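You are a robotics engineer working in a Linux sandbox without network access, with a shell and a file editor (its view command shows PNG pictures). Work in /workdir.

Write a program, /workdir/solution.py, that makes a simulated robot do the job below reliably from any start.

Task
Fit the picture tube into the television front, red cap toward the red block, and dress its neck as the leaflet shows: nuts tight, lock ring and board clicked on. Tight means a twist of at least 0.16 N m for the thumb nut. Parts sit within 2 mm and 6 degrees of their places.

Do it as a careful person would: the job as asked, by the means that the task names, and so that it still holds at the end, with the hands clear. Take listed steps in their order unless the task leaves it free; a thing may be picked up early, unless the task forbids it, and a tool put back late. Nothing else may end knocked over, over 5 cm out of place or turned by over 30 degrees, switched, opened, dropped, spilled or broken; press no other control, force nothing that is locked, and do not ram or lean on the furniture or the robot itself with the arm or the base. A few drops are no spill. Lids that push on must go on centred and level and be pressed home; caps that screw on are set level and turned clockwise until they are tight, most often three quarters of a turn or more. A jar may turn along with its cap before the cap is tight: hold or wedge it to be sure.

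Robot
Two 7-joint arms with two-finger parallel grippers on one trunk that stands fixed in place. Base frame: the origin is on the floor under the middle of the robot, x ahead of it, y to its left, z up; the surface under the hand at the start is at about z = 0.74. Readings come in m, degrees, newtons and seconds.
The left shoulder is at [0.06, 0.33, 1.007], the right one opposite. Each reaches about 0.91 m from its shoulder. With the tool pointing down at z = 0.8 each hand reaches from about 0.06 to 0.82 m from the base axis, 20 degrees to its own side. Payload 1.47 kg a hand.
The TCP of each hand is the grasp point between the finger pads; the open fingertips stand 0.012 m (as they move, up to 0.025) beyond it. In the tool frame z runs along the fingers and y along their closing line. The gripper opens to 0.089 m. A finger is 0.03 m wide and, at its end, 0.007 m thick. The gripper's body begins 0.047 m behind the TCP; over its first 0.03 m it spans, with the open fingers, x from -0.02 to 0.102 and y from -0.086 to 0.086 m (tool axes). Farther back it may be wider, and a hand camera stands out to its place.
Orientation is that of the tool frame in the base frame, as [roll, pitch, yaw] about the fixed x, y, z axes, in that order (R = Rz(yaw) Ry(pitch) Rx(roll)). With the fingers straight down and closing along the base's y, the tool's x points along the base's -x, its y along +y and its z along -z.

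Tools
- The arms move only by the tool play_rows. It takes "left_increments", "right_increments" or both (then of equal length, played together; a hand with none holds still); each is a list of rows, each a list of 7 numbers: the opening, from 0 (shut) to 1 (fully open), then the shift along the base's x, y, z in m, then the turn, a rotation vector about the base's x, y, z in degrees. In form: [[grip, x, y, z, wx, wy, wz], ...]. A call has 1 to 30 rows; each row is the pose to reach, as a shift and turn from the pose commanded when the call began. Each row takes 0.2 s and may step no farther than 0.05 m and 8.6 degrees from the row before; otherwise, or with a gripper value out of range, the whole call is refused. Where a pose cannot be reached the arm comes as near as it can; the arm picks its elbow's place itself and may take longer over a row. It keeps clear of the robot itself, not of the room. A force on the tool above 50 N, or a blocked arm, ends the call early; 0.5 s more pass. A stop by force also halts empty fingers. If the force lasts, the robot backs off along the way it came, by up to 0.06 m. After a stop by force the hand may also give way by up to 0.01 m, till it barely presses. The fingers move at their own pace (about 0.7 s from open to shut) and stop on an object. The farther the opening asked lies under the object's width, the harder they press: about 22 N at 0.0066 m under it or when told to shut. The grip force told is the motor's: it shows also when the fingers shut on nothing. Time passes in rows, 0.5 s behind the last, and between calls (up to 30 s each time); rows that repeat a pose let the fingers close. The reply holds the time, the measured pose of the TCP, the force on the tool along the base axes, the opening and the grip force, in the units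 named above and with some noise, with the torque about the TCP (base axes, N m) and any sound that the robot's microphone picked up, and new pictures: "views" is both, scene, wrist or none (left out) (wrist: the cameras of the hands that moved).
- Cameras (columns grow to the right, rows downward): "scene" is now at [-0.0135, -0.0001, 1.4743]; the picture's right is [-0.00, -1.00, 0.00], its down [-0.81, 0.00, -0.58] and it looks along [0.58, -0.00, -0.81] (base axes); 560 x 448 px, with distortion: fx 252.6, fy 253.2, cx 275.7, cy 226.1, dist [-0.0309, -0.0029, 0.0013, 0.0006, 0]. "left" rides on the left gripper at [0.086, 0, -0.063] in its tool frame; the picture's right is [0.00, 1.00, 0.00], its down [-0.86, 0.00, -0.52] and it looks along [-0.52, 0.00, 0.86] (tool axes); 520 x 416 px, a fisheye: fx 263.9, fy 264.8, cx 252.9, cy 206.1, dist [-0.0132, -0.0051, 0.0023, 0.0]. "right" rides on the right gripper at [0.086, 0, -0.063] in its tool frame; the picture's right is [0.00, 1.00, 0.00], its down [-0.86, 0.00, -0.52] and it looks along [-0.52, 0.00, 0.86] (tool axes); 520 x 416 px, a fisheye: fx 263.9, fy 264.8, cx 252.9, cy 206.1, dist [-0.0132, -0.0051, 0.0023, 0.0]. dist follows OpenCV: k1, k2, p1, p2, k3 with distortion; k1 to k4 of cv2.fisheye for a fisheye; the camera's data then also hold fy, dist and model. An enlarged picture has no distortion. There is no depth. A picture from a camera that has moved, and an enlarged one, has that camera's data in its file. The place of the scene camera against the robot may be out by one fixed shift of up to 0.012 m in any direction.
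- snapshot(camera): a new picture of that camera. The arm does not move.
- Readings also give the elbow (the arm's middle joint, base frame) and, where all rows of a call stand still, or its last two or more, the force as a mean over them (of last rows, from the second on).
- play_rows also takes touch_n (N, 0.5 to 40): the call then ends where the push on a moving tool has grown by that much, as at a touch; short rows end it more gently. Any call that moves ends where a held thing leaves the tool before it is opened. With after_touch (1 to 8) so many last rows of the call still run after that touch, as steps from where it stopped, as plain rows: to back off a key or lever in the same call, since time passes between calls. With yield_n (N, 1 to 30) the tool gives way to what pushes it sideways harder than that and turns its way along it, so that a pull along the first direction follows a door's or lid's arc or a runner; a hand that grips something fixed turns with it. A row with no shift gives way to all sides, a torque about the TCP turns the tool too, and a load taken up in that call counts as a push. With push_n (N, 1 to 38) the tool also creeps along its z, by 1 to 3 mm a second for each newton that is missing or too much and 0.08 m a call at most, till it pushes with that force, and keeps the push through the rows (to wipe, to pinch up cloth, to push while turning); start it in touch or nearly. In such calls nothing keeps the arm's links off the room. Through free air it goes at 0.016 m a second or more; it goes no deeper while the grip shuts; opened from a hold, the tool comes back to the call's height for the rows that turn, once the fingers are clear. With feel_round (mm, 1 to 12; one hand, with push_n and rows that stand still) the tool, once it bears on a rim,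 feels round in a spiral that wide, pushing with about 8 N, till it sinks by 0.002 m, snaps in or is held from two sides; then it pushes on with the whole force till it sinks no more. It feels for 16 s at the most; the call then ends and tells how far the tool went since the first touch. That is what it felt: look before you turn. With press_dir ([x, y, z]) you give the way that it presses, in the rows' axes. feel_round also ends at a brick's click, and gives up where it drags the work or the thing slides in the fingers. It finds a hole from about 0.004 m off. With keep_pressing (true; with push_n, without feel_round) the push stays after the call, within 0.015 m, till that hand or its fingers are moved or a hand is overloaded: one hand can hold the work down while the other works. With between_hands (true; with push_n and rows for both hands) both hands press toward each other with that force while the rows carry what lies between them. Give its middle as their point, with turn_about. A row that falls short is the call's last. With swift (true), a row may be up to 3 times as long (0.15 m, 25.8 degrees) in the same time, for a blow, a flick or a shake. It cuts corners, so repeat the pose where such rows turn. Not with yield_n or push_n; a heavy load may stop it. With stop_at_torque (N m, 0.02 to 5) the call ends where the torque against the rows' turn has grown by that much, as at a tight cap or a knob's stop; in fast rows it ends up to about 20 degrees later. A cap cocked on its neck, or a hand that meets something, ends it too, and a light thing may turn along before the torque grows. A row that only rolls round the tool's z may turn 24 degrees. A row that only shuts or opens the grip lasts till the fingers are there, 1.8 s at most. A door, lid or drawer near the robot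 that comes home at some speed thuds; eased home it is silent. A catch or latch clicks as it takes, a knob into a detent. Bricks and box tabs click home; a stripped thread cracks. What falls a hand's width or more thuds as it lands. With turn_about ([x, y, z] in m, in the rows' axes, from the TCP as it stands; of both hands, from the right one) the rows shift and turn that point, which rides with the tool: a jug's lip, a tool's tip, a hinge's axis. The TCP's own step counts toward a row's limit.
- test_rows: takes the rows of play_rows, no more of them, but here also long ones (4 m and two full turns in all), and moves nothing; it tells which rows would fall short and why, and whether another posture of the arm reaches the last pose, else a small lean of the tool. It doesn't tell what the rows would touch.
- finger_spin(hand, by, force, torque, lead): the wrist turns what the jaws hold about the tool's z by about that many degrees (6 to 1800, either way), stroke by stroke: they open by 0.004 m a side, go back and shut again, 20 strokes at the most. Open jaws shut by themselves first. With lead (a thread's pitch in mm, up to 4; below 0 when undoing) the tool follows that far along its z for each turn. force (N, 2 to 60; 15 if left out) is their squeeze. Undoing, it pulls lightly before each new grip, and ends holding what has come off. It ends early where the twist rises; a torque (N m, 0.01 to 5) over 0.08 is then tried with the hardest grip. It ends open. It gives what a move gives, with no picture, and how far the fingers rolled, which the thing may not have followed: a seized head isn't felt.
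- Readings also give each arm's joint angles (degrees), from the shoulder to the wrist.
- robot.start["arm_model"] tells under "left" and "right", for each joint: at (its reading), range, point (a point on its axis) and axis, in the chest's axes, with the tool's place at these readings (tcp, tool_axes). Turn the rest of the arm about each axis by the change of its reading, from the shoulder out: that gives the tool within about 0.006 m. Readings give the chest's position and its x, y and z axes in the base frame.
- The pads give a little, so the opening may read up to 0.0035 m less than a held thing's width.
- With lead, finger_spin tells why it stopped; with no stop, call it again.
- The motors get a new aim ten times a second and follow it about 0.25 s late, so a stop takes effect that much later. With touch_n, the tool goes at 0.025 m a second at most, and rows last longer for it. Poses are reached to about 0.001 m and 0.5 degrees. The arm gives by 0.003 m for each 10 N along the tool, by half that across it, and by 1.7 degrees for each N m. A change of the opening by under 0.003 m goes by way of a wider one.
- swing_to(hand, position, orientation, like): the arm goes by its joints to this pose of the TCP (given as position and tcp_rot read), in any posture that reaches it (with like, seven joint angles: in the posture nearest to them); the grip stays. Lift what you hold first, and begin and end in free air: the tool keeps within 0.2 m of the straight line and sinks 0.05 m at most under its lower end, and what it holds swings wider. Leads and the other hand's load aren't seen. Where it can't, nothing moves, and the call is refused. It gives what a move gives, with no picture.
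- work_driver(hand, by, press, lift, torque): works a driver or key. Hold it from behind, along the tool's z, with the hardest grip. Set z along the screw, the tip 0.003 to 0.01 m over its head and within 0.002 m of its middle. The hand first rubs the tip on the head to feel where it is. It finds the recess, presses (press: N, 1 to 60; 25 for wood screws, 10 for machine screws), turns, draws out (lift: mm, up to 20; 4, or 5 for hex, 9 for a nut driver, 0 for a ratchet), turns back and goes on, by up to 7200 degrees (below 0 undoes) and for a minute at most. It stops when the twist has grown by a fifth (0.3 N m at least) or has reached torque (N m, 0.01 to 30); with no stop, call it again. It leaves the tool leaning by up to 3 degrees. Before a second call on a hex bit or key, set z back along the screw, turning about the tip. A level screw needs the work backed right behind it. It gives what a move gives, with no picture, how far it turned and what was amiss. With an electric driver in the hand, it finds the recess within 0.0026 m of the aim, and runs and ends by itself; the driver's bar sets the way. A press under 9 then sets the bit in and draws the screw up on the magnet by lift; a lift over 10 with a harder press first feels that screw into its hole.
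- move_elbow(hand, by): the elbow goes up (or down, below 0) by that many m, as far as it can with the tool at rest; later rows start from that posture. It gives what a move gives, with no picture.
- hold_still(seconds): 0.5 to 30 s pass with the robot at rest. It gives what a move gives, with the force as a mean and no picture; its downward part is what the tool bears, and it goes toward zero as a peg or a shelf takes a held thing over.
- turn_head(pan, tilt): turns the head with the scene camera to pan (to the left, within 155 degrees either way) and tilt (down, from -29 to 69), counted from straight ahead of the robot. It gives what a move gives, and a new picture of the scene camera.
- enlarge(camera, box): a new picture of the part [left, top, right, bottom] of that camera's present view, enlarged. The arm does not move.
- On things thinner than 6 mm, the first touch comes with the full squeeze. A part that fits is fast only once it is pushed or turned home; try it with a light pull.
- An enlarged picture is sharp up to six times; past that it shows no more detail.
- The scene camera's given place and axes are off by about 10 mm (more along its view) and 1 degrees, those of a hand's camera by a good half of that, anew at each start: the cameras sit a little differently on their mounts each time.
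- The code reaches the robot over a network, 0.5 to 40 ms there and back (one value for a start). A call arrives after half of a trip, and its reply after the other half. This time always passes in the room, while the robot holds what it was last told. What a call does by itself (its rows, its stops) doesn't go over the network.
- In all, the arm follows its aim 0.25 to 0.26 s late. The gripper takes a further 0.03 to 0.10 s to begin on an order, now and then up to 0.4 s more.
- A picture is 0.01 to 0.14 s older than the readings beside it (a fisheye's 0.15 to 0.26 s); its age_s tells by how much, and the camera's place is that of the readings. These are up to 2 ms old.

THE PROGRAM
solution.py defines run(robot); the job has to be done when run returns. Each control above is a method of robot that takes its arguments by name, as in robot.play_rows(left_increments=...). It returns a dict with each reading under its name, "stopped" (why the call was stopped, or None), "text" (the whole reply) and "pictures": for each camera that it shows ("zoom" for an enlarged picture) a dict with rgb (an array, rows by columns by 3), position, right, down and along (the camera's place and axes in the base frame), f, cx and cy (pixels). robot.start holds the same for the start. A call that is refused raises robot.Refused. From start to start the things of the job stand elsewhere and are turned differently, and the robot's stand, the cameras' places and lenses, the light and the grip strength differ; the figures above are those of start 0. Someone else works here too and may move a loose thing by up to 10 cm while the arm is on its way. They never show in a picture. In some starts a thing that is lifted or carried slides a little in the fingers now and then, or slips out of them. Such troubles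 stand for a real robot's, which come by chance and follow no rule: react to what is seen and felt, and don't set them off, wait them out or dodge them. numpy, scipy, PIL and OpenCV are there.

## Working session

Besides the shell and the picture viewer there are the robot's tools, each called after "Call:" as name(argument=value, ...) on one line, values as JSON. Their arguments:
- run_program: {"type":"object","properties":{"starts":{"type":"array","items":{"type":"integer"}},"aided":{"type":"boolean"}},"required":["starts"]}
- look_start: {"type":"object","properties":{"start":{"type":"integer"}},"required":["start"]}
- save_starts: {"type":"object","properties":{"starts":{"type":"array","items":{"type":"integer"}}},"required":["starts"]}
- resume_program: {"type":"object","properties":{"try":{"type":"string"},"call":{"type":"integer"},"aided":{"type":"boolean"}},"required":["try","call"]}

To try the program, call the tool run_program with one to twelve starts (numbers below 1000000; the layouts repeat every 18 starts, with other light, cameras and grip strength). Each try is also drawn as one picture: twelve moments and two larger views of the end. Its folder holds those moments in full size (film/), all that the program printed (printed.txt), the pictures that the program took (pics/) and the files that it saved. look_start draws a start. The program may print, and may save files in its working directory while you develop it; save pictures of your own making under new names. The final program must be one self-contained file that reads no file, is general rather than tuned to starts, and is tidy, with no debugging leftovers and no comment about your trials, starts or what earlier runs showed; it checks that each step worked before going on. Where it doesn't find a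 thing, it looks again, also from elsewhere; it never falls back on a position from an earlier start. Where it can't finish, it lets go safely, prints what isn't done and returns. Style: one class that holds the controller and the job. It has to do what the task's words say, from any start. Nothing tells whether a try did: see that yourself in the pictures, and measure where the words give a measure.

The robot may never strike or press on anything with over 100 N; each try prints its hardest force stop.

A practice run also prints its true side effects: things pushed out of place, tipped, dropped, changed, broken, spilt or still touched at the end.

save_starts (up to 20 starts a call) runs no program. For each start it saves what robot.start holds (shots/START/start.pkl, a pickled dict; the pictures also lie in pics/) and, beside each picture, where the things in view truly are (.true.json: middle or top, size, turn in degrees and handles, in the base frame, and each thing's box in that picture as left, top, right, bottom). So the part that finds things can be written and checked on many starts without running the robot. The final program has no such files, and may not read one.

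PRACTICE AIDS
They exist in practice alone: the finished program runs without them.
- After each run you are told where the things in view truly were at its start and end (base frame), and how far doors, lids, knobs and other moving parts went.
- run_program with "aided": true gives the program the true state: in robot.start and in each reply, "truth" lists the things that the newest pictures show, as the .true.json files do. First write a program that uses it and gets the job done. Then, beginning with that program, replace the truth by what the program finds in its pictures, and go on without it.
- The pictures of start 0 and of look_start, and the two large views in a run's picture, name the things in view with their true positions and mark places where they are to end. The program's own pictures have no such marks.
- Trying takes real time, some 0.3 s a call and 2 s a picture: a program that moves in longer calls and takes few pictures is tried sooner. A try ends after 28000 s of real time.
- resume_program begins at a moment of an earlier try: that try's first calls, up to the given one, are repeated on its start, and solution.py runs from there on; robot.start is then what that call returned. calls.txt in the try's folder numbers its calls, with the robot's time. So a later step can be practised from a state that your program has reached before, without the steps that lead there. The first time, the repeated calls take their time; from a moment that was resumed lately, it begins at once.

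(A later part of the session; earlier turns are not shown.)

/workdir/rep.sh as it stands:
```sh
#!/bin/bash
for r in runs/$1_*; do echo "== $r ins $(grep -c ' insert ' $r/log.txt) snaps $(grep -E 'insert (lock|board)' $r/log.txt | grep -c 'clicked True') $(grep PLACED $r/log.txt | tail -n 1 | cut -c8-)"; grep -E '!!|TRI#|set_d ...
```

Call:
run_program(starts=[141,142,143,144,145,146])

```text
start 141: the program ran to its end; ended at 1167 s after 559 calls; force stops 0; side effects: none; picture: runs/046_start141/film.png
truly, at the start (base frame, m): television front middle [0.495, 0.059, 0.764], turned 58.0 degrees; picture tube middle [0.535, 0.325, 0.839], turned -90.0 degrees; degaussing coil middle [0.582, -0.33, 0.755], turned 73.0 degrees; deflection yoke middle [0.563, -0.142, 0.781], turned -166.0 degrees; purple magnet ring middle [0.39, -0.19, 0.756], turned 0.0 degrees; purple magnet ring middle [0.465, -0.26, 0.756], turned 0.0 degrees; red magnet ring middle [0.465, -0.12, 0.756], turned 0.0 degrees; red magnet ring middle [0.39, -0.26, 0.756], turned 0.0 degrees; blue magnet ring middle [0.465, -0.33, 0.756], turned 0.0 degrees; blue magnet ring middle [0.39, -0.12, 0.756], turned 0.0 degrees; spacer ring middle [0.465, -0.19, 0.756], turned -90.0 degrees; thumb nut middle [0.39, 0.415, 0.757], turned -90.0 degrees; thumb nut middle [0.39, 0.355, 0.757], turned -90.0 degrees; thumb nut middle [0.37, 0.308, 0.757], turned -125.0 degrees; thumb nut middle [0.379, 0.253, 0.757], turned -35.0 degrees; lock ring middle [0.39, -0.33, 0.753], turned -90.0 degrees
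truly, at the end (base frame, m): television front middle [0.494, 0.058, 0.764], turned 58.0 degrees; picture tube middle [0.495, 0.059, 0.843], turned 58.0 degrees; degaussing coil middle [0.492, 0.061, 0.789], turned 57.0 degrees; deflection yoke middle [0.495, 0.059, 0.859], turned -150.0 degrees; purple magnet ring middle [0.495, 0.06, 0.866], turned 58.0 degrees; purple magnet ring middle [0.495, 0.06, 0.869], turned 58.0 degrees; red magnet ring middle [0.495, 0.059, 0.872], turned 58.0 degrees; red magnet ring middle [0.495, 0.06, 0.875], turned 58.0 degrees; blue magnet ring middle [0.495, 0.059, 0.878], turned 58.0 degrees; blue magnet ring middle [0.495, 0.059, 0.881], turned 58.0 degrees; spacer ring middle [0.495, 0.06, 0.884], turned -70.0 degrees; thumb nut middle [0.482, 0.163, 0.783], turned -165.0 degrees; thumb nut middle [0.394, 0.024, 0.783], turned -163.0 degrees; thumb nut middle [0.506, -0.046, 0.783], turned 112.0 degrees; thumb nut middle [0.594, 0.092, 0.783], turned -41.0 degrees; lock ring middle [0.495, 0.059, 0.894], turned -61.0 degrees
A thumb nut is tight at 0.32 N m.
A thumb nut is tight at 0.31 N m.
A thumb nut is tight at 0.27 N m.
A thumb nut is tight at 0.33 N m.
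The television is assembled.

start 142: the program ran to its end; ended at 1136 s after 539 calls; force stops 0; side effects: none; picture: runs/046_start142/film.png
truly, at the start (base frame, m): television front middle [0.452, 0.101, 0.764], turned 136.0 degrees; picture tube middle [0.501, 0.364, 0.839], turned -162.0 degrees; degaussing coil middle [0.572, -0.249, 0.755], turned 145.0 degrees; deflection yoke middle [0.535, -0.1, 0.781], turned -90.0 degrees; purple magnet ring middle [0.34, -0.14, 0.756], turned 0.0 degrees; purple magnet ring middle [0.415, -0.21, 0.756], turned 0.0 degrees; red magnet ring middle [0.415, -0.07, 0.756], turned 0.0 degrees; red magnet ring middle [0.34, -0.21, 0.756], turned 0.0 degrees; blue magnet ring middle [0.415, -0.28, 0.756], turned 0.0 degrees; blue magnet ring middle [0.34, -0.07, 0.756], turned 0.0 degrees; spacer ring middle [0.415, -0.14, 0.756], turned -90.0 degrees; thumb nut middle [0.34, 0.465, 0.757], turned -90.0 degrees; thumb nut middle [0.328, 0.405, 0.757], turned -150.0 degrees; thumb nut middle [0.32, 0.346, 0.757], turned 152.0 degrees; thumb nut middle [0.34, 0.285, 0.757], turned -90.0 degrees; lock ring middle [0.34, -0.28, 0.753], turned -90.0 degrees
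truly, at the end (base frame, m): television front middle [0.449, 0.102, 0.764], turned 135.0 degrees; picture tube middle [0.449, 0.101, 0.843], turned 135.0 degrees; degaussing coil middle [0.447, 0.1, 0.789], turned 135.0 degrees; deflection yoke middle [0.449, 0.101, 0.859], turned -66.0 degrees; purple magnet ring middle [0.449, 0.101, 0.869], turned -44.0 degrees; purple magnet ring middle [0.449, 0.101, 0.866], turned -45.0 degrees; red magnet ring middle [0.448, 0.102, 0.872], turned -45.0 degrees; red magnet ring middle [0.45, 0.101, 0.875], turned -44.0 degrees; blue magnet ring middle [0.449, 0.102, 0.881], turned 135.0 degrees; blue magnet ring middle [0.449, 0.101, 0.878], turned -47.0 degrees; spacer ring middle [0.449, 0.101, 0.884], turned -83.0 degrees; thumb nut middle [0.437, 0.207, 0.783], turned -134.0 degrees; thumb nut middle [0.344, 0.113, 0.783], turned 88.0 degrees; thumb nut middle [0.461, -0.003, 0.783], turned 96.0 degrees; thumb nut middle [0.554, 0.091, 0.783], turned -106.0 degrees; lock ring middle [0.449, 0.101, 0.894], turned -36.0 degrees
A thumb nut is tight at 0.25 N m.
A thumb nut is tight at 0.25 N m.
A thumb nut is tight at 0.27 N m.
A thumb nut is tight at 0.26 N m.
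The television is assembled.

start 143: the program ran to its end; ended at 1089 s after 516 calls; force stops 0; side effects: none; picture: runs/046_start143/film.png
truly, at the start (base frame, m): television front middle [0.507, 0.169, 0.764], turned -90.0 degrees; picture tube middle [0.527, 0.429, 0.839], turned -90.0 degrees; degaussing coil middle [0.646, -0.24, 0.753], turned 86.0 degrees; deflection yoke middle [0.553, -0.009, 0.781], turned 28.0 degrees; purple magnet ring middle [0.382, -0.086, 0.756], turned 0.0 degrees; purple magnet ring middle [0.457, -0.156, 0.756], turned 0.0 degrees; red magnet ring middle [0.457, -0.016, 0.756], turned 0.0 degrees; red magnet ring middle [0.382, -0.156, 0.756], turned 0.0 degrees; blue magnet ring middle [0.457, -0.226, 0.756], turned 0.0 degrees; blue magnet ring middle [0.382, -0.016, 0.756], turned 0.0 degrees; spacer ring middle [0.457, -0.086, 0.756], turned -90.0 degrees; thumb nut middle [0.382, 0.519, 0.757], turned -90.0 degrees; thumb nut middle [0.382, 0.459, 0.757], turned -90.0 degrees; thumb nut middle [0.382, 0.399, 0.757], turned -90.0 degrees; thumb nut middle [0.363, 0.343, 0.757], turned -142.0 degrees; lock ring middle [0.382, -0.226, 0.753], turned -90.0 degrees
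truly, at the end (base frame, m): television front middle [0.506, 0.17, 0.764], turned -90.0 degrees; picture tube middle [0.506, 0.169, 0.843], turned -90.0 degrees; degaussing coil middle [0.509, 0.17, 0.789], turned -90.0 degrees; deflection yoke middle [0.506, 0.169, 0.859], turned 29.0 degrees; purple magnet ring middle [0.507, 0.169, 0.869], turned -91.0 degrees; purple magnet ring middle [0.506, 0.169, 0.866], turned -90.0 degrees; red magnet ring middle [0.506, 0.169, 0.875], turned -90.0 degrees; red magnet ring middle [0.506, 0.169, 0.872], turned -90.0 degrees; blue magnet ring middle [0.506, 0.169, 0.878], turned -90.0 degrees; blue magnet ring middle [0.506, 0.169, 0.881], turned -97.0 degrees; spacer ring middle [0.506, 0.169, 0.884], turned -60.0 degrees; thumb nut middle [0.44, 0.087, 0.783], turned 111.0 degrees; thumb nut middle [0.572, 0.252, 0.783], turned -148.0 degrees; thumb nut middle [0.572, 0.088, 0.783], turned 175.0 degrees; thumb nut middle [0.44, 0.251, 0.783], turned -149.0 degrees; lock ring middle [0.506, 0.169, 0.894], turned -60.0 degrees
A thumb nut is tight at 0.27 N m.
A thumb nut is tight at 0.27 N m.
A thumb nut is tight at 0.35 N m.
A thumb nut is tight at 0.26 N m.
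The television is assembled.

start 144: the program ran to its end; ended at 1161 s after 559 calls; force stops 0; side effects: none; picture: runs/046_start144/film.png
truly, at the start (base frame, m): television front middle [0.448, 0.053, 0.764], turned 86.0 degrees; picture tube middle [0.477, 0.294, 0.839], turned -89.0 degrees; degaussing coil middle [0.567, -0.338, 0.755], turned -153.0 degrees; deflection yoke middle [0.517, -0.2, 0.781], turned 149.0 degrees; purple magnet ring middle [0.338, -0.223, 0.756], turned 1.0 degrees; purple magnet ring middle [0.413, -0.292, 0.756], turned 1.0 degrees; red magnet ring middle [0.412, -0.152, 0.756], turned 1.0 degrees; red magnet ring middle [0.338, -0.293, 0.756], turned 1.0 degrees; blue magnet ring middle [0.414, -0.362, 0.756], turned 1.0 degrees; blue magnet ring middle [0.337, -0.153, 0.756], turned 1.0 degrees; spacer ring middle [0.413, -0.222, 0.756], turned -89.0 degrees; thumb nut middle [0.349, 0.373, 0.757], turned 25.0 degrees; thumb nut middle [0.332, 0.322, 0.757], turned -89.0 degrees; thumb nut middle [0.333, 0.262, 0.757], turned -89.0 degrees; thumb nut middle [0.333, 0.202, 0.757], turned -89.0 degrees; lock ring middle [0.329, -0.374, 0.753], turned 170.0 degrees
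truly, at the end (base frame, m): television front middle [0.448, 0.053, 0.764], turned 86.0 degrees; picture tube middle [0.448, 0.055, 0.843], turned 86.0 degrees; degaussing coil middle [0.445, 0.054, 0.789], turned 86.0 degrees; deflection yoke middle [0.448, 0.055, 0.859], turned 163.0 degrees; purple magnet ring middle [0.448, 0.055, 0.866], turned 86.0 degrees; purple magnet ring middle [0.448, 0.055, 0.869], turned 86.0 degrees; red magnet ring middle [0.448, 0.055, 0.872], turned 86.0 degrees; red magnet ring middle [0.447, 0.055, 0.875], turned 86.0 degrees; blue magnet ring middle [0.448, 0.055, 0.881], turned 87.0 degrees; blue magnet ring middle [0.448, 0.055, 0.878], turned 86.0 degrees; spacer ring middle [0.448, 0.055, 0.884], turned -73.0 degrees; thumb nut middle [0.52, 0.13, 0.783], turned -17.0 degrees; thumb nut middle [0.388, 0.14, 0.783], turned -160.0 degrees; thumb nut middle [0.508, -0.033, 0.783], turned 180.0 degrees; thumb nut middle [0.376, -0.024, 0.783], turned -162.0 degrees; lock ring middle [0.448, 0.055, 0.894], turned -133.0 degrees
A thumb nut is tight at 0.28 N m.
A thumb nut is tight at 0.27 N m.
A thumb nut is tight at 0.30 N m.
A thumb nut is tight at 0.35 N m.
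The television is assembled.

start 145: the program ran to its end; ended at 1182 s after 578 calls; force stops 0; side effects: none; picture: runs/046_start145/film.png
truly, at the start (base frame, m): television front middle [0.565, 0.015, 0.764], turned -90.0 degrees; picture tube middle [0.585, 0.275, 0.839], turned -90.0 degrees; degaussing coil middle [0.651, -0.388, 0.755], turned -147.0 degrees; deflection yoke middle [0.679, -0.166, 0.781], turned 174.0 degrees; purple magnet ring middle [0.44, -0.24, 0.756], turned 0.0 degrees; purple magnet ring middle [0.515, -0.31, 0.756], turned 0.0 degrees; red magnet ring middle [0.515, -0.17, 0.756], turned 0.0 degrees; red magnet ring middle [0.44, -0.31, 0.756], turned 0.0 degrees; blue magnet ring middle [0.515, -0.38, 0.756], turned 0.0 degrees; blue magnet ring middle [0.44, -0.17, 0.756], turned 0.0 degrees; spacer ring middle [0.515, -0.24, 0.756], turned -90.0 degrees; thumb nut middle [0.423, 0.355, 0.757], turned 41.0 degrees; thumb nut middle [0.44, 0.305, 0.757], turned -90.0 degrees; thumb nut middle [0.438, 0.259, 0.757], turned -81.0 degrees; thumb nut middle [0.44, 0.185, 0.757], turned -90.0 degrees; lock ring middle [0.44, -0.38, 0.753], turned -90.0 degrees
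truly, at the end (base frame, m): television front middle [0.565, 0.015, 0.764], turned -90.0 degrees; picture tube middle [0.564, 0.015, 0.843], turned -90.0 degrees; degaussing coil middle [0.567, 0.013, 0.789], turned -91.0 degrees; deflection yoke middle [0.564, 0.014, 0.859], turned 173.0 degrees; purple magnet ring middle [0.564, 0.014, 0.869], turned 90.0 degrees; purple magnet ring middle [0.564, 0.015, 0.866], turned 90.0 degrees; red magnet ring middle [0.564, 0.014, 0.872], turned 89.0 degrees; red magnet ring middle [0.564, 0.015, 0.875], turned 89.0 degrees; blue magnet ring middle [0.564, 0.015, 0.878], turned 89.0 degrees; blue magnet ring middle [0.564, 0.014, 0.881], turned 89.0 degrees; spacer ring middle [0.564, 0.015, 0.884], turned -68.0 degrees; thumb nut middle [0.498, -0.067, 0.783], turned -63.0 degrees; thumb nut middle [0.499, 0.097, 0.783], turned -122.0 degrees; thumb nut middle [0.631, 0.096, 0.783], turned -99.0 degrees; thumb nut middle [0.63, -0.068, 0.783], turned -126.0 degrees; lock ring middle [0.564, 0.015, 0.894], turned -59.0 degrees
A thumb nut is tight at 0.24 N m.
A thumb nut is tight at 0.31 N m.
A thumb nut is tight at 0.33 N m.
A thumb nut is tight at 0.26 N m.
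The television is assembled.

start 146: the program ran to its end; ended at 1185 s after 585 calls; force stops 0; side effects: none; picture: runs/046_start146/film.png
truly, at the start (base frame, m): television front middle [0.515, 0.065, 0.764], turned -90.0 degrees; picture tube middle [0.535, 0.325, 0.839], turned -90.0 degrees; degaussing coil middle [0.574, -0.403, 0.754], turned -88.0 degrees; deflection yoke middle [0.577, -0.102, 0.781], turned 71.0 degrees; purple magnet ring middle [0.39, -0.19, 0.756], turned 0.0 degrees; purple magnet ring middle [0.465, -0.26, 0.756], turned 0.0 degrees; red magnet ring middle [0.465, -0.12, 0.756], turned 0.0 degrees; red magnet ring middle [0.39, -0.26, 0.756], turned 0.0 degrees; blue magnet ring middle [0.465, -0.33, 0.756], turned 0.0 degrees; blue magnet ring middle [0.39, -0.12, 0.756], turned 0.0 degrees; spacer ring middle [0.465, -0.19, 0.756], turned -90.0 degrees; thumb nut middle [0.39, 0.415, 0.757], turned -90.0 degrees; thumb nut middle [0.39, 0.355, 0.757], turned -90.0 degrees; thumb nut middle [0.39, 0.295, 0.757], turned -90.0 degrees; thumb nut middle [0.382, 0.216, 0.757], turned -24.0 degrees; lock ring middle [0.39, -0.33, 0.753], turned -90.0 degrees
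truly, at the end (base frame, m): television front middle [0.515, 0.065, 0.764], turned -90.0 degrees; picture tube middle [0.515, 0.065, 0.843], turned -90.0 degrees; degaussing coil middle [0.516, 0.064, 0.789], turned -91.0 degrees; deflection yoke middle [0.515, 0.065, 0.859], turned 76.0 degrees; purple magnet ring middle [0.515, 0.066, 0.866], turned 89.0 degrees; purple magnet ring middle [0.514, 0.065, 0.869], turned 89.0 degrees; red magnet ring middle [0.514, 0.065, 0.872], turned 89.0 degrees; red magnet ring middle [0.514, 0.065, 0.875], turned 89.0 degrees; blue magnet ring middle [0.514, 0.065, 0.881], turned 89.0 degrees; blue magnet ring middle [0.514, 0.065, 0.878], turned 89.0 degrees; spacer ring middle [0.514, 0.065, 0.884], turned -65.0 degrees; thumb nut middle [0.448, -0.017, 0.783], turned 145.0 degrees; thumb nut middle [0.449, 0.147, 0.783], turned -153.0 degrees; thumb nut middle [0.581, 0.146, 0.783], turned -67.0 degrees; thumb nut middle [0.58, -0.018, 0.783], turned -70.0 degrees; lock ring middle [0.515, 0.065, 0.894], turned -52.0 degrees
A thumb nut is tight at 0.36 N m.
A thumb nut is tight at 0.34 N m.
A thumb nut is tight at 0.27 N m.
A thumb nut is tight at 0.19 N m.
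The television is assembled.
```

```bash
cd /workdir; ./rep.sh 046 170; sed -n '/===== blue ring (0, 0, 133)/,$p' runs/046_start143/log.txt | cut -c1-220; grep tighten runs/046_start146/log.txt
```

```text
== runs/046_start141 ins 19 snaps 2   PLACED (-0.18 -0.19 0.00 y-0.2 t0.0)
 770.7   set_down w 28.0
== runs/046_start142 ins 16 snaps 2   PLACED (-0.04 0.02 0.00 y-0.2 t0.0)
 741.5   TRI#42 yoke 0.97 534.5 -100.5 746.8 y82.5 t0.6 local (-203.35 82.52 -0.25 y-52.7 t0.6) slant 1 low -0.3
 741.5     coloured 0.15
== runs/046_start143 ins 16 snaps 2   PLACED (-0.01 -0.33 0.00 y-0.0 t0.0)
== runs/046_start144 ins 16 snaps 2   PLACED (-0.75 -0.11 0.00 y0.0 t0.0)
 304.7   TRI#21 thumb nut 0.72 271.7 211.5 765.9 y97.9 t75.0 local (146.87 186.45 19.25 y11.9 t75.0) slant 105 low 3.2
 304.7     coloured 0.51
 304.7   righting ('left', 'cost 16.6', '143.7 201.0 31.7 y-80.0 t3.0', 'tw 38', 'open 32.8', 'end 12') 0.0s
 327.4   set_down w 21.0
 354.1   TRI#24 thumb nut 0.94 260.5 225.5 747.6 y26.4 t7.5 local (160.12 198.56 0.97 y-59.7 t7.5) slant 7 low 0.0
 354.1     coloured 1.00
== runs/046_start145 ins 21 snaps 2   PLACED (0.16 0.36 0.00 y0.2 t0.0)
 684.3   !! right n77 {'touch_n': 4.0} at 609.4 2.1 960.4 y-1.4 t13.3 err [-17.3 -10.8 151. ] F [0.6, 0.0, -0.2] M [0.01, -0.04, -0.01] w 18.0 J 26 61 8 24 1 107 33  the 
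 692.9   !! right n78 {'touch_n': 4.0} at 608.1 4.3 958.9 y-0.9 t13.3 err [-17.7 -10.  149.5] F [0.4, -0.3, 0.4] M [-0.05, -0.02, 0.0] w 18.0 J 27 61 8 23 0 107 32  the a
 701.7   !! right n78 {'touch_n': 4.0} at 610.8 1.8 956.5 y-1.4 t13.1 err [-16.6 -10.  147.1] F [0.3, 0.2, -0.1] M [0.01, -0.03, 0.01] w 18.0 J 27 61 7 24 1 106 32  the a
 710.1   !! right n78 {'touch_n': 4.0} at 608.0 2.1 963.6 y-0.9 t13.1 err [-19.8 -11.9 154.2] F [1.2, 0.3, -0.3] M [-0.02, 0.0, -0.04] w 18.0 J 27 62 9 21 -1 108 32  the 
 718.9   !! right n78 {'touch_n': 4.0} at 610.9 1.6 957.6 y-1.4 t13.2 err [-16.4 -10.1 148.2] F [0.5, -0.3, -0.6] M [0.01, 0.0, 0.01] w 18.0 J 26 62 9 21 -1 108 33  the a
== runs/046_start146 ins 16 snaps 2   PLACED (-0.05 0.56 0.00 y0.1 t0.0)
 254.0   TRI#20 thumb nut 0.83 423.1 489.3 748.5 y-175.6 t3.7 local (-424.32 -91.75 1.61 y-85.6 t3.7) slant 4 low 1.1
 254.0     coloured 1.00
 273.9   !! left n15  at 447.0 159.9 822.5 y2.6 t0.2 err [-2.2 12.9 -1.3] F [-0.5, -0.9, 0.4] M [0.05, 0.0, 0.0] w 0.1 J -5 5 29 138 -4 37 30  stopped in row 13 (left han
 275.0   set_down w 0.1
 725.5   !! right n29  at 632.9 -402.4 928.0 y3.2 t10.0 err [  57.5 -466.3  -52.9] F [0.1, 0.1, 2.0] M [-0.04, -0.01, 0.01] w 0.0 J 10 33 -26 79 17 81 -20  stopped in row
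 726.6   set_down w 0.0
 940.7 ===== blue ring (0, 0, 133)
 940.7 plan blue ring left cost 1.36 tw 47>-70 lean 0  0.0s
 946.8   see#65 blue ring sc 1.72 kept (-1.98 1.66 0.00 y-0.0 t0.0) 0.96 free (0.21 -0.02 0.30 y0.0 t0.2) 0.98  @ 381.7 -15.5 755.0 y-0.0 t0.0
 946.8 plan blue ring left cost 0.73 tw 47>-70 lean 0  0.0s
 965.4   see#66 blue ring sc 1.61 kept (-0.71 -0.15 0.00 y7.4 t0.0) 0.67 free (1.05 0.05 0.76 y-7.2 t1.6) 0.94  @ 505.5 169.3 946.2 y-82.2 t0.1
 965.4   load change (-0.71 -0.15 0.00 y7.4 t0.0) w 40.8 F 27.6
 965.4   see#67 television front sc 0.00 kept (-0.16 -0.12 0.00 y0.0 t0.0) 0.92 free (0.00 0.00 0.00 y0.0 t0.0) 0.92 FREE @ 505.8 169.8 747.0 y-89.7 t0.0
 976.1   insert blue ring left -0.41 drop 5.5 clicked False F [-0.2, 0.3, 0.1]
 979.5   see#68 blue ring sc 1.04 kept (0.56 -0.19 0.00 y-0.5 t0.0) 0.82 free (-0.08 0.02 -0.20 y-6.9 t0.1) 0.82  @ 505.9 168.7 880.0 y-90.2 t0.0
 979.5   PLACED (0.56 -0.19 0.00 y-0.5 t0.0)
 979.5 ===== spacer (0, 0, 136)
 979.5 plan spacer left cost 0.10 tw -44>-40 lean 0  0.1s
 984.7   see#69 spacer sc 1.88 kept (-0.45 1.92 0.00 y0.0 t0.0) 1.00 free (0.00 0.01 -0.00 y0.0 t0.2) 1.00  @ 456.8 -85.5 755.0 y0.0 t0.0
 984.7 plan spacer left cost 0.03 tw -44>-40 lean 0  0.1s
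1001.7   see#70 spacer sc 1.43 kept (-0.16 0.82 0.00 y0.0 t0.0) 0.57 free (0.28 -0.99 1.27 y-0.0 t1.7) 0.97 FREE @ 505.1 170.8 947.7 y30.5 t1.5
1001.7   load change (0.12 -0.17 1.27 y-0.0 t1.7) w 39.0 F 27.7
1001.7   see#71 television front sc 0.00 kept (0.00 -0.03 0.00 y0.0 t0.0) 0.89 free (0.00 -0.00 0.00 y0.0 t0.0) 0.89 FREE @ 505.8 169.8 747.0 y-89.7 t0.0
1011.2   insert spacer left 0.62 drop 6.2 clicked False F [-0.2, -0.2, -0.1]
1014.7   see#72 spacer sc 1.21 kept (-0.23 0.12 0.00 y0.0 t0.0) 0.99 free (0.03 0.41 -0.77 y-0.0 t0.5) 0.99  @ 505.8 169.3 883.0 y30.3 t0.0
1014.7   PLACED (-0.23 0.12 0.00 y0.0 t0.0)
1014.7 ===== lock ring (0, 0, 140)
1014.7 plan lock ring left cost 0.05 tw -30>-40 lean 0  0.1s
1020.6   see#73 lock ring sc 1.65 kept (-0.16 2.66 0.00 y0.0 t0.0) 0.92 free (-0.04 -0.45 0.54 y-0.0 t0.2) 0.95  @ 381.9 -225.3 747.0 y0.0 t0.0
1020.6 plan lock ring left cost 0.03 tw -30>-40 lean 0  0.1s
1037.0   see#74 lock ring sc 1.37 kept (0.15 -0.22 -0.00 y-0.0 t0.0) 0.81 free (-0.04 -0.15 0.21 y-0.4 t0.5) 0.88  @ 505.8 170.1 946.3 y30.5 t0.3
1037.0   load change (0.15 -0.22 -0.00 y0.0 t0.0) w 37.9 F 27.8
1037.0   see#75 television front sc 0.00 kept (-0.03 0.19 0.00 y-0.0 t0.0) 0.88 free (0.00 0.00 0.00 y-0.0 t0.0) 0.88 FREE @ 506.0 169.9 747.0 y-89.7 t0.0
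1048.1   insert lock ring left 0.29 drop 0.0 clicked True F [-5.1, 1.7, 11.0]
1051.9   see#76 lock ring sc 1.24 kept (-0.07 0.08 0.00 y-0.0 t0.0) 0.82 free (0.10 -0.95 0.95 y0.0 t1.5) 0.84  @ 506.2 169.4 887.0 y30.3 t0.0
1051.9   PLACED (-0.07 0.08 0.00 y-0.0 t0.0)
1051.9 ===== board (0, 0, 180)
1051.9 plan board left cost 0.12 tw -28>20 lean 0  0.0s
1057.1   see#77 board sc 1.47 kept (-6.66 -5.81 0.00 y0.0 t0.0) 0.88 free (-0.02 1.13 -0.08 y-0.2 t1.8) 0.83  @ 487.4 569.5 747.0 y-90.0 t0.0
1057.1 plan board left cost 0.10 tw -29>20 lean 0  0.0s
1074.0   see#78 board sc 1.13 kept (-0.09 0.04 -0.00 y-0.1 t0.0) 0.91 free (-0.06 -0.18 -0.14 y-0.1 t0.2) 0.91  @ 507.4 170.3 946.0 y-89.8 t0.2
1074.0   load change (-0.09 0.04 -0.00 y-0.1 t0.0) w 26.2 F 27.7
1074.0   see#79 television front sc 0.00 kept (0.06 0.27 0.00 y0.0 t0.0) 0.89 free (0.00 0.00 0.00 y-0.0 t0.0) 0.89 FREE @ 506.2 169.8 747.0 y-89.7 t0.0
1081.1   !! left n17 {'touch_n': 16.0} at 506.5 169.1 968.9 y0.3 t0.1 err [-0.1 -0.1  8. ] F [-5.5, 2.5, 13.1] M [0.06, 0.25, 0.0] w 26.2 J 6 1 14 115 -0 64 20 snap   []
1081.1   insert board left 0.39 drop 0.0 clicked True F [-5.5, 2.5, 13.1]
1084.5   see#80 board sc 1.58 kept (-0.01 -0.33 0.00 y-0.0 t0.0) 0.96 free (0.02 0.08 0.17 y0.0 t0.1) 0.97  @ 506.2 169.3 927.0 y-89.8 t0.0
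1084.5   PLACED (-0.01 -0.33 0.00 y-0.0 t0.0)
1088.8 end; cpu 38
 226.7   tighten span 285 2129:0.05 2138:0.00 2147:-0.01 2156:0.02 2165:0.08 2174:0.17 2183:0.21 2188:0.36
 447.6   tighten span 90 2129:0.06 2138:0.02 2147:0.11 2156:0.15 2165:0.24 2170:0.34
 561.0   tighten span 225 2129:0.04 2138:0.04 2147:0.02 2156:0.03 2165:0.02 2174:0.06 2183:0.05 2192:0.15 2201:0.27
 684.4   tighten span 210 2129:0.04 2138:-0.02 2147:-0.01 2156:0.03 2165:0.01 2174:0.04 2183:0.14 2192:0.24 2197:0.17 2206:0.06 2215:-0.04 2224:0.19
```

```bash
cd /workdir && sed -n '/===== coil/,/===== yoke/p' runs/046_start145/log.txt | cut -c1-330; sed -n '/===== yoke/,/===== purple/p' runs/046_start141/log.txt | cut -c1-220; python off2.py 520 046_start143:64,66,68
```

```text
 638.0 ===== coil (0, 0, 34)
 638.0 plan coil right cost 6.63 tw -44>-32 lean 7  0.0s
 648.2   see#33 coil sc 1.70 kept (-1.30 -5.71 0.00 y-3.4 t0.0) 0.88 free (-0.01 0.20 0.42 y-0.0 t0.2) 0.90  @ 650.2 -385.5 746.6 y-147.4 t0.0
 648.2 plan coil right cost 5.30 tw -48>-31 lean 9  0.0s
 665.2   see#34 coil sc 1.15 kept (0.15 0.17 0.00 y0.3 t0.0) 0.81 free (0.11 0.32 0.10 y-0.6 t0.3) 0.85  @ 650.5 -385.6 781.0 y-147.3 t0.1
 665.2   load change (0.15 0.17 0.00 y0.3 t0.0) w 18.0 F 28.2
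 667.5   elbow right [  2  48 -22  72  24  69  33] > [ -3  47 -13  73  17  67  36] 
 673.4   see#35 coil sc 0.84 kept (-0.78 1.17 -0.00 y-0.5 t0.0) 0.36 free (0.52 0.94 -2.95 y0.7 t4.2) 0.77 FREE @ 555.4 7.8 945.2 y-90.0 t4.3
 673.4   load change (-0.25 2.11 -2.95 y0.2 t4.2) w 18.0 F 28.2
 673.4   see#36 television front sc 0.00 kept (-0.16 0.04 0.00 y-0.1 t0.0) 0.79 free (0.00 0.00 0.00 y-0.0 t0.0) 0.79 FREE @ 564.8 14.6 747.2 y-90.3 t0.0
 678.0   see#37 coil sc 0.89 kept (0.43 0.08 0.00 y0.5 t0.0) 0.70 free (-0.10 -0.58 -0.37 y-0.1 t0.2) 0.75  @ 541.9 0.1 946.5 y-90.1 t0.2
 678.0   load change (0.43 0.08 0.00 y0.5 t0.0) w 18.0 F 28.1
 678.0   see#38 television front sc 0.00 kept (0.35 -0.15 0.00 y0.0 t0.0) 0.78 free (0.00 0.00 0.00 y-0.0 t0.0) 0.78 FREE @ 564.6 14.3 747.2 y-90.3 t0.0
 684.3   !! right n77 {'touch_n': 4.0} at 609.4 2.1 960.4 y-1.4 t13.3 err [-17.3 -10.8 151. ] F [0.6, 0.0, -0.2] M [0.01, -0.04, -0.01] w 18.0 J 26 61 8 24 1 107 33  the arm fell short the arm fell short ['right hand out of reach, approached as far as the arm can: row 6 (row 6: the arm is stretched; short by 0.004 m and 0.0 degr
 684.3   insert coil left 147.58 drop 0.0 clicked False F [0.6, 0.0, -0.2]
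 686.6   see#39 coil sc 0.89 kept (-0.17 -0.08 -0.00 y-0.1 t0.0) 0.73 free (-0.06 -0.60 -0.35 y-0.1 t0.3) 0.76  @ 541.1 0.5 947.2 y-90.6 t0.1
 686.6   load change (-0.17 -0.08 -0.00 y-0.1 t0.0) w 18.0 F 27.8
 686.6   see#40 television front sc 0.00 kept (0.20 0.11 0.00 y-0.0 t0.0) 0.80 free (0.00 0.00 0.00 y-0.0 t0.0) 0.80 FREE @ 564.7 14.1 747.2 y-90.3 t0.0
 692.9   !! right n78 {'touch_n': 4.0} at 608.1 4.3 958.9 y-0.9 t13.3 err [-17.7 -10.  149.5] F [0.4, -0.3, 0.4] M [-0.05, -0.02, 0.0] w 18.0 J 27 61 8 23 0 107 32  the arm fell short the arm fell short ['right hand out of reach, approached as far as the arm can: row 7 (row 7: the arm is stretched; short by 0.003 m and 0.0 degre
 692.9   insert coil left 146.08 drop 0.0 clicked False F [0.4, -0.3, 0.4]
 695.2   see#41 coil sc 0.92 kept (-0.04 0.06 0.00 y-0.0 t0.0) 0.69 free (-0.06 -0.49 -0.32 y-0.1 t0.2) 0.78  @ 539.6 1.0 946.8 y-90.1 t0.1
 695.2   load change (-0.04 0.06 0.00 y-0.0 t0.0) w 18.0 F 27.9
 695.2   see#42 television front sc 0.00 kept (-0.04 0.18 0.00 y0.0 t0.0) 0.82 free (0.00 0.00 0.00 y-0.0 t0.0) 0.82 FREE @ 564.9 14.1 747.2 y-90.3 t0.0
 701.7   !! right n78 {'touch_n': 4.0} at 610.8 1.8 956.5 y-1.4 t13.1 err [-16.6 -10.  147.1] F [0.3, 0.2, -0.1] M [0.01, -0.03, 0.01] w 18.0 J 27 61 7 24 1 106 32  the arm fell short the arm fell short ['right hand out of reach, approached as far as the arm can: row 8 (row 8: the arm is stretched; short by 0.003 m and 0.0 degre
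 701.7   insert coil left 143.68 drop 0.0 clicked False F [0.3, 0.2, -0.1]
 704.0   see#43 coil sc 0.89 kept (0.16 -0.02 -0.00 y0.0 t0.0) 0.70 free (-0.07 -0.57 -0.32 y-0.1 t0.1) 0.77  @ 541.6 -0.9 946.7 y-90.5 t0.2
 704.0   load change (0.16 -0.02 -0.00 y0.0 t0.0) w 18.0 F 27.7
 704.0   see#44 television front sc 0.00 kept (0.11 -0.31 0.00 y-0.0 t0.0) 0.78 free (0.00 0.00 0.00 y0.0 t0.0) 0.78 FREE @ 564.6 14.0 747.2 y-90.3 t0.0
 710.1   !! right n78 {'touch_n': 4.0} at 608.0 2.1 963.6 y-0.9 t13.1 err [-19.8 -11.9 154.2] F [1.2, 0.3, -0.3] M [-0.02, 0.0, -0.04] w 18.0 J 27 62 9 21 -1 108 32  the arm fell short the arm fell short ['right hand out of reach, approached as far as the arm can: row 5 (row 5: the arm is stretched; short by 0.003 m and 0.0 degr
 710.1   insert coil left 150.78 drop 0.0 clicked False F [1.2, 0.3, -0.3]
 712.2   see#45 coil sc 0.88 kept (-0.02 0.05 -0.00 y-0.0 t0.0) 0.63 free (-0.18 -0.69 -0.46 y-0.1 t0.1) 0.76  @ 541.6 0.8 946.9 y-90.1 t0.2
 712.2   load change (-0.02 0.05 -0.00 y-0.0 t0.0) w 18.0 F 28.5
 712.2   see#46 television front sc 0.00 kept (-0.29 0.09 0.00 y-0.0 t0.0) 0.81 free (0.00 0.00 0.00 y0.0 t0.0) 0.81 FREE @ 564.7 14.3 747.2 y-90.3 t0.0
 718.9   !! right n78 {'touch_n': 4.0} at 610.9 1.6 957.6 y-1.4 t13.2 err [-16.4 -10.1 148.2] F [0.5, -0.3, -0.6] M [0.01, 0.0, 0.01] w 18.0 J 26 62 9 21 -1 108 33  the arm fell short the arm fell short ['right hand out of reach, approached as far as the arm can: row 8 (row 8: the arm is stretched; short by 0.004 m and 0.0 degre
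 718.9   insert coil left 144.78 drop 0.0 clicked False F [0.5, -0.3, -0.6]
 722.5   set_down w 18.0
 735.8   set down at 650.3 -384.9 746.6 y-147.4 t0.0 tw -48 tilt 14 [-10.6, 48.5, -4.6, 68.1, 13.9, 73.4, 39.4]
 735.8 plan coil right cost 5.26 tw -48>-32 lean 9  0.0s
 738.6   see#47 coil sc 1.72 kept (-0.29 -1.07 0.00 y-1.5 t0.0) 0.86 free (-0.01 -0.04 -0.02 y-0.0 t0.2) 0.86  @ 650.0 -383.9 746.6 y-148.9 t0.0
 738.6 plan coil right cost 5.00 tw -49>-32 lean 9  0.0s
 755.1   see#48 coil sc 1.12 kept (-0.27 -0.10 0.00 y0.3 t0.0) 0.78 free (0.13 0.23 0.17 y-0.7 t0.2) 0.78  @ 650.4 -384.1 782.3 y-148.5 t0.2
 755.1   load change (-0.27 -0.10 0.00 y0.3 t0.0) w 17.9 F 27.5
 762.5   see#49 coil sc 0.86 kept (-0.01 -0.22 -0.00 y0.4 t0.0) 0.69 free (0.02 0.27 0.20 y0.1 t0.0) 0.72  @ 553.1 7.2 946.6 y-89.8 t0.2
 762.5   load change (-0.01 -0.22 -0.00 y0.4 t0.0) w 17.9 F 27.6
 762.5   see#50 television front sc 0.00 kept (0.04 0.12 0.00 y0.0 t0.0) 0.79 free (-0.00 0.00 0.00 y-0.0 t0.0) 0.79 FREE @ 564.8 14.2 747.2 y-90.3 t0.0
 784.1   insert coil left -0.65 drop 0.0 clicked False F [0.2, 0.3, 1.1]
 789.0   see#51 coil sc 1.51 kept (0.75 0.74 0.00 y-0.7 t0.0) 0.81 free (-0.02 -0.22 -0.32 y0.0 t0.3) 0.90  @ 565.4 13.5 781.2 y-91.0 t0.0
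 789.0   PLACED (0.75 0.74 0.00 y-0.7 t0.0)
 789.0 ===== yoke (0, 0, 78)
 745.1 ===== yoke (0, 0, 78)
 745.1 plan yoke right cost 2.13 tw 51>46 lean 0  0.6s
 751.7   see#47 yoke sc 1.09 kept (4.06 -2.94 0.00 y0.0 t0.0) 0.87 free (-0.03 0.25 0.32 y-0.0 t0.1) 0.87  @ 562.9 -142.2 746.6 y-18.0 t0.0
 751.7 plan yoke right cost 2.04 tw 52>46 lean 0  0.7s
 769.0   see#48 yoke sc 0.78 kept (-0.17 -0.60 -0.00 y-0.0 t0.0) 0.41 free (0.65 0.64 0.78 y0.0 t0.6) 0.79  @ 492.8 60.0 944.9 y-2.6 t0.1
 770.7   set_down w 28.0
 784.2   set down at 564.3 -142.1 746.6 y-18.0 t0.0 tw 52 tilt 0 [9.4, 15.9, 12.2, 105.6, -3.8, 58.9, -49.1]
 784.2 plan yoke right cost 2.04 tw 52>46 lean 0  0.7s
 787.2   see#49 yoke sc 1.10 kept (0.28 -0.31 0.00 y0.0 t0.0) 0.88 free (0.03 0.16 0.20 y0.0 t0.1) 0.89  @ 564.4 -142.5 746.6 y-18.0 t0.0
 787.2 plan yoke right cost 2.04 tw 52>46 lean 0  0.7s
 804.4   see#50 yoke sc 0.77 kept (0.00 0.16 0.00 y-0.0 t0.0) 0.73 free (-0.16 0.05 0.34 y-0.0 t0.3) 0.77  @ 497.1 60.6 945.3 y-2.4 t0.1
 804.4   load change (0.00 0.16 0.00 y-0.0 t0.0) w 28.3 F 27.8
 804.4   see#51 television front sc 0.00 kept (0.17 -0.21 0.00 y0.0 t0.0) 0.70 free (0.00 0.00 0.00 y0.0 t0.0) 0.70 FREE @ 493.9 58.2 746.5 y57.5 t0.0
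 820.4   insert yoke left 0.22 drop 0.0 clicked False F [-3.5, -2.0, 5.1]
 824.2   see#52 yoke sc 0.99 kept (0.70 -0.05 0.00 y-0.0 t0.0) 0.76 free (0.05 0.09 0.30 y0.0 t0.1) 0.77  @ 495.4 59.0 824.5 y-2.5 t0.0
 824.2   PLACED (0.70 -0.05 0.00 y-0.0 t0.0)
 824.2 ===== purple ring (0, 0, 118)
```

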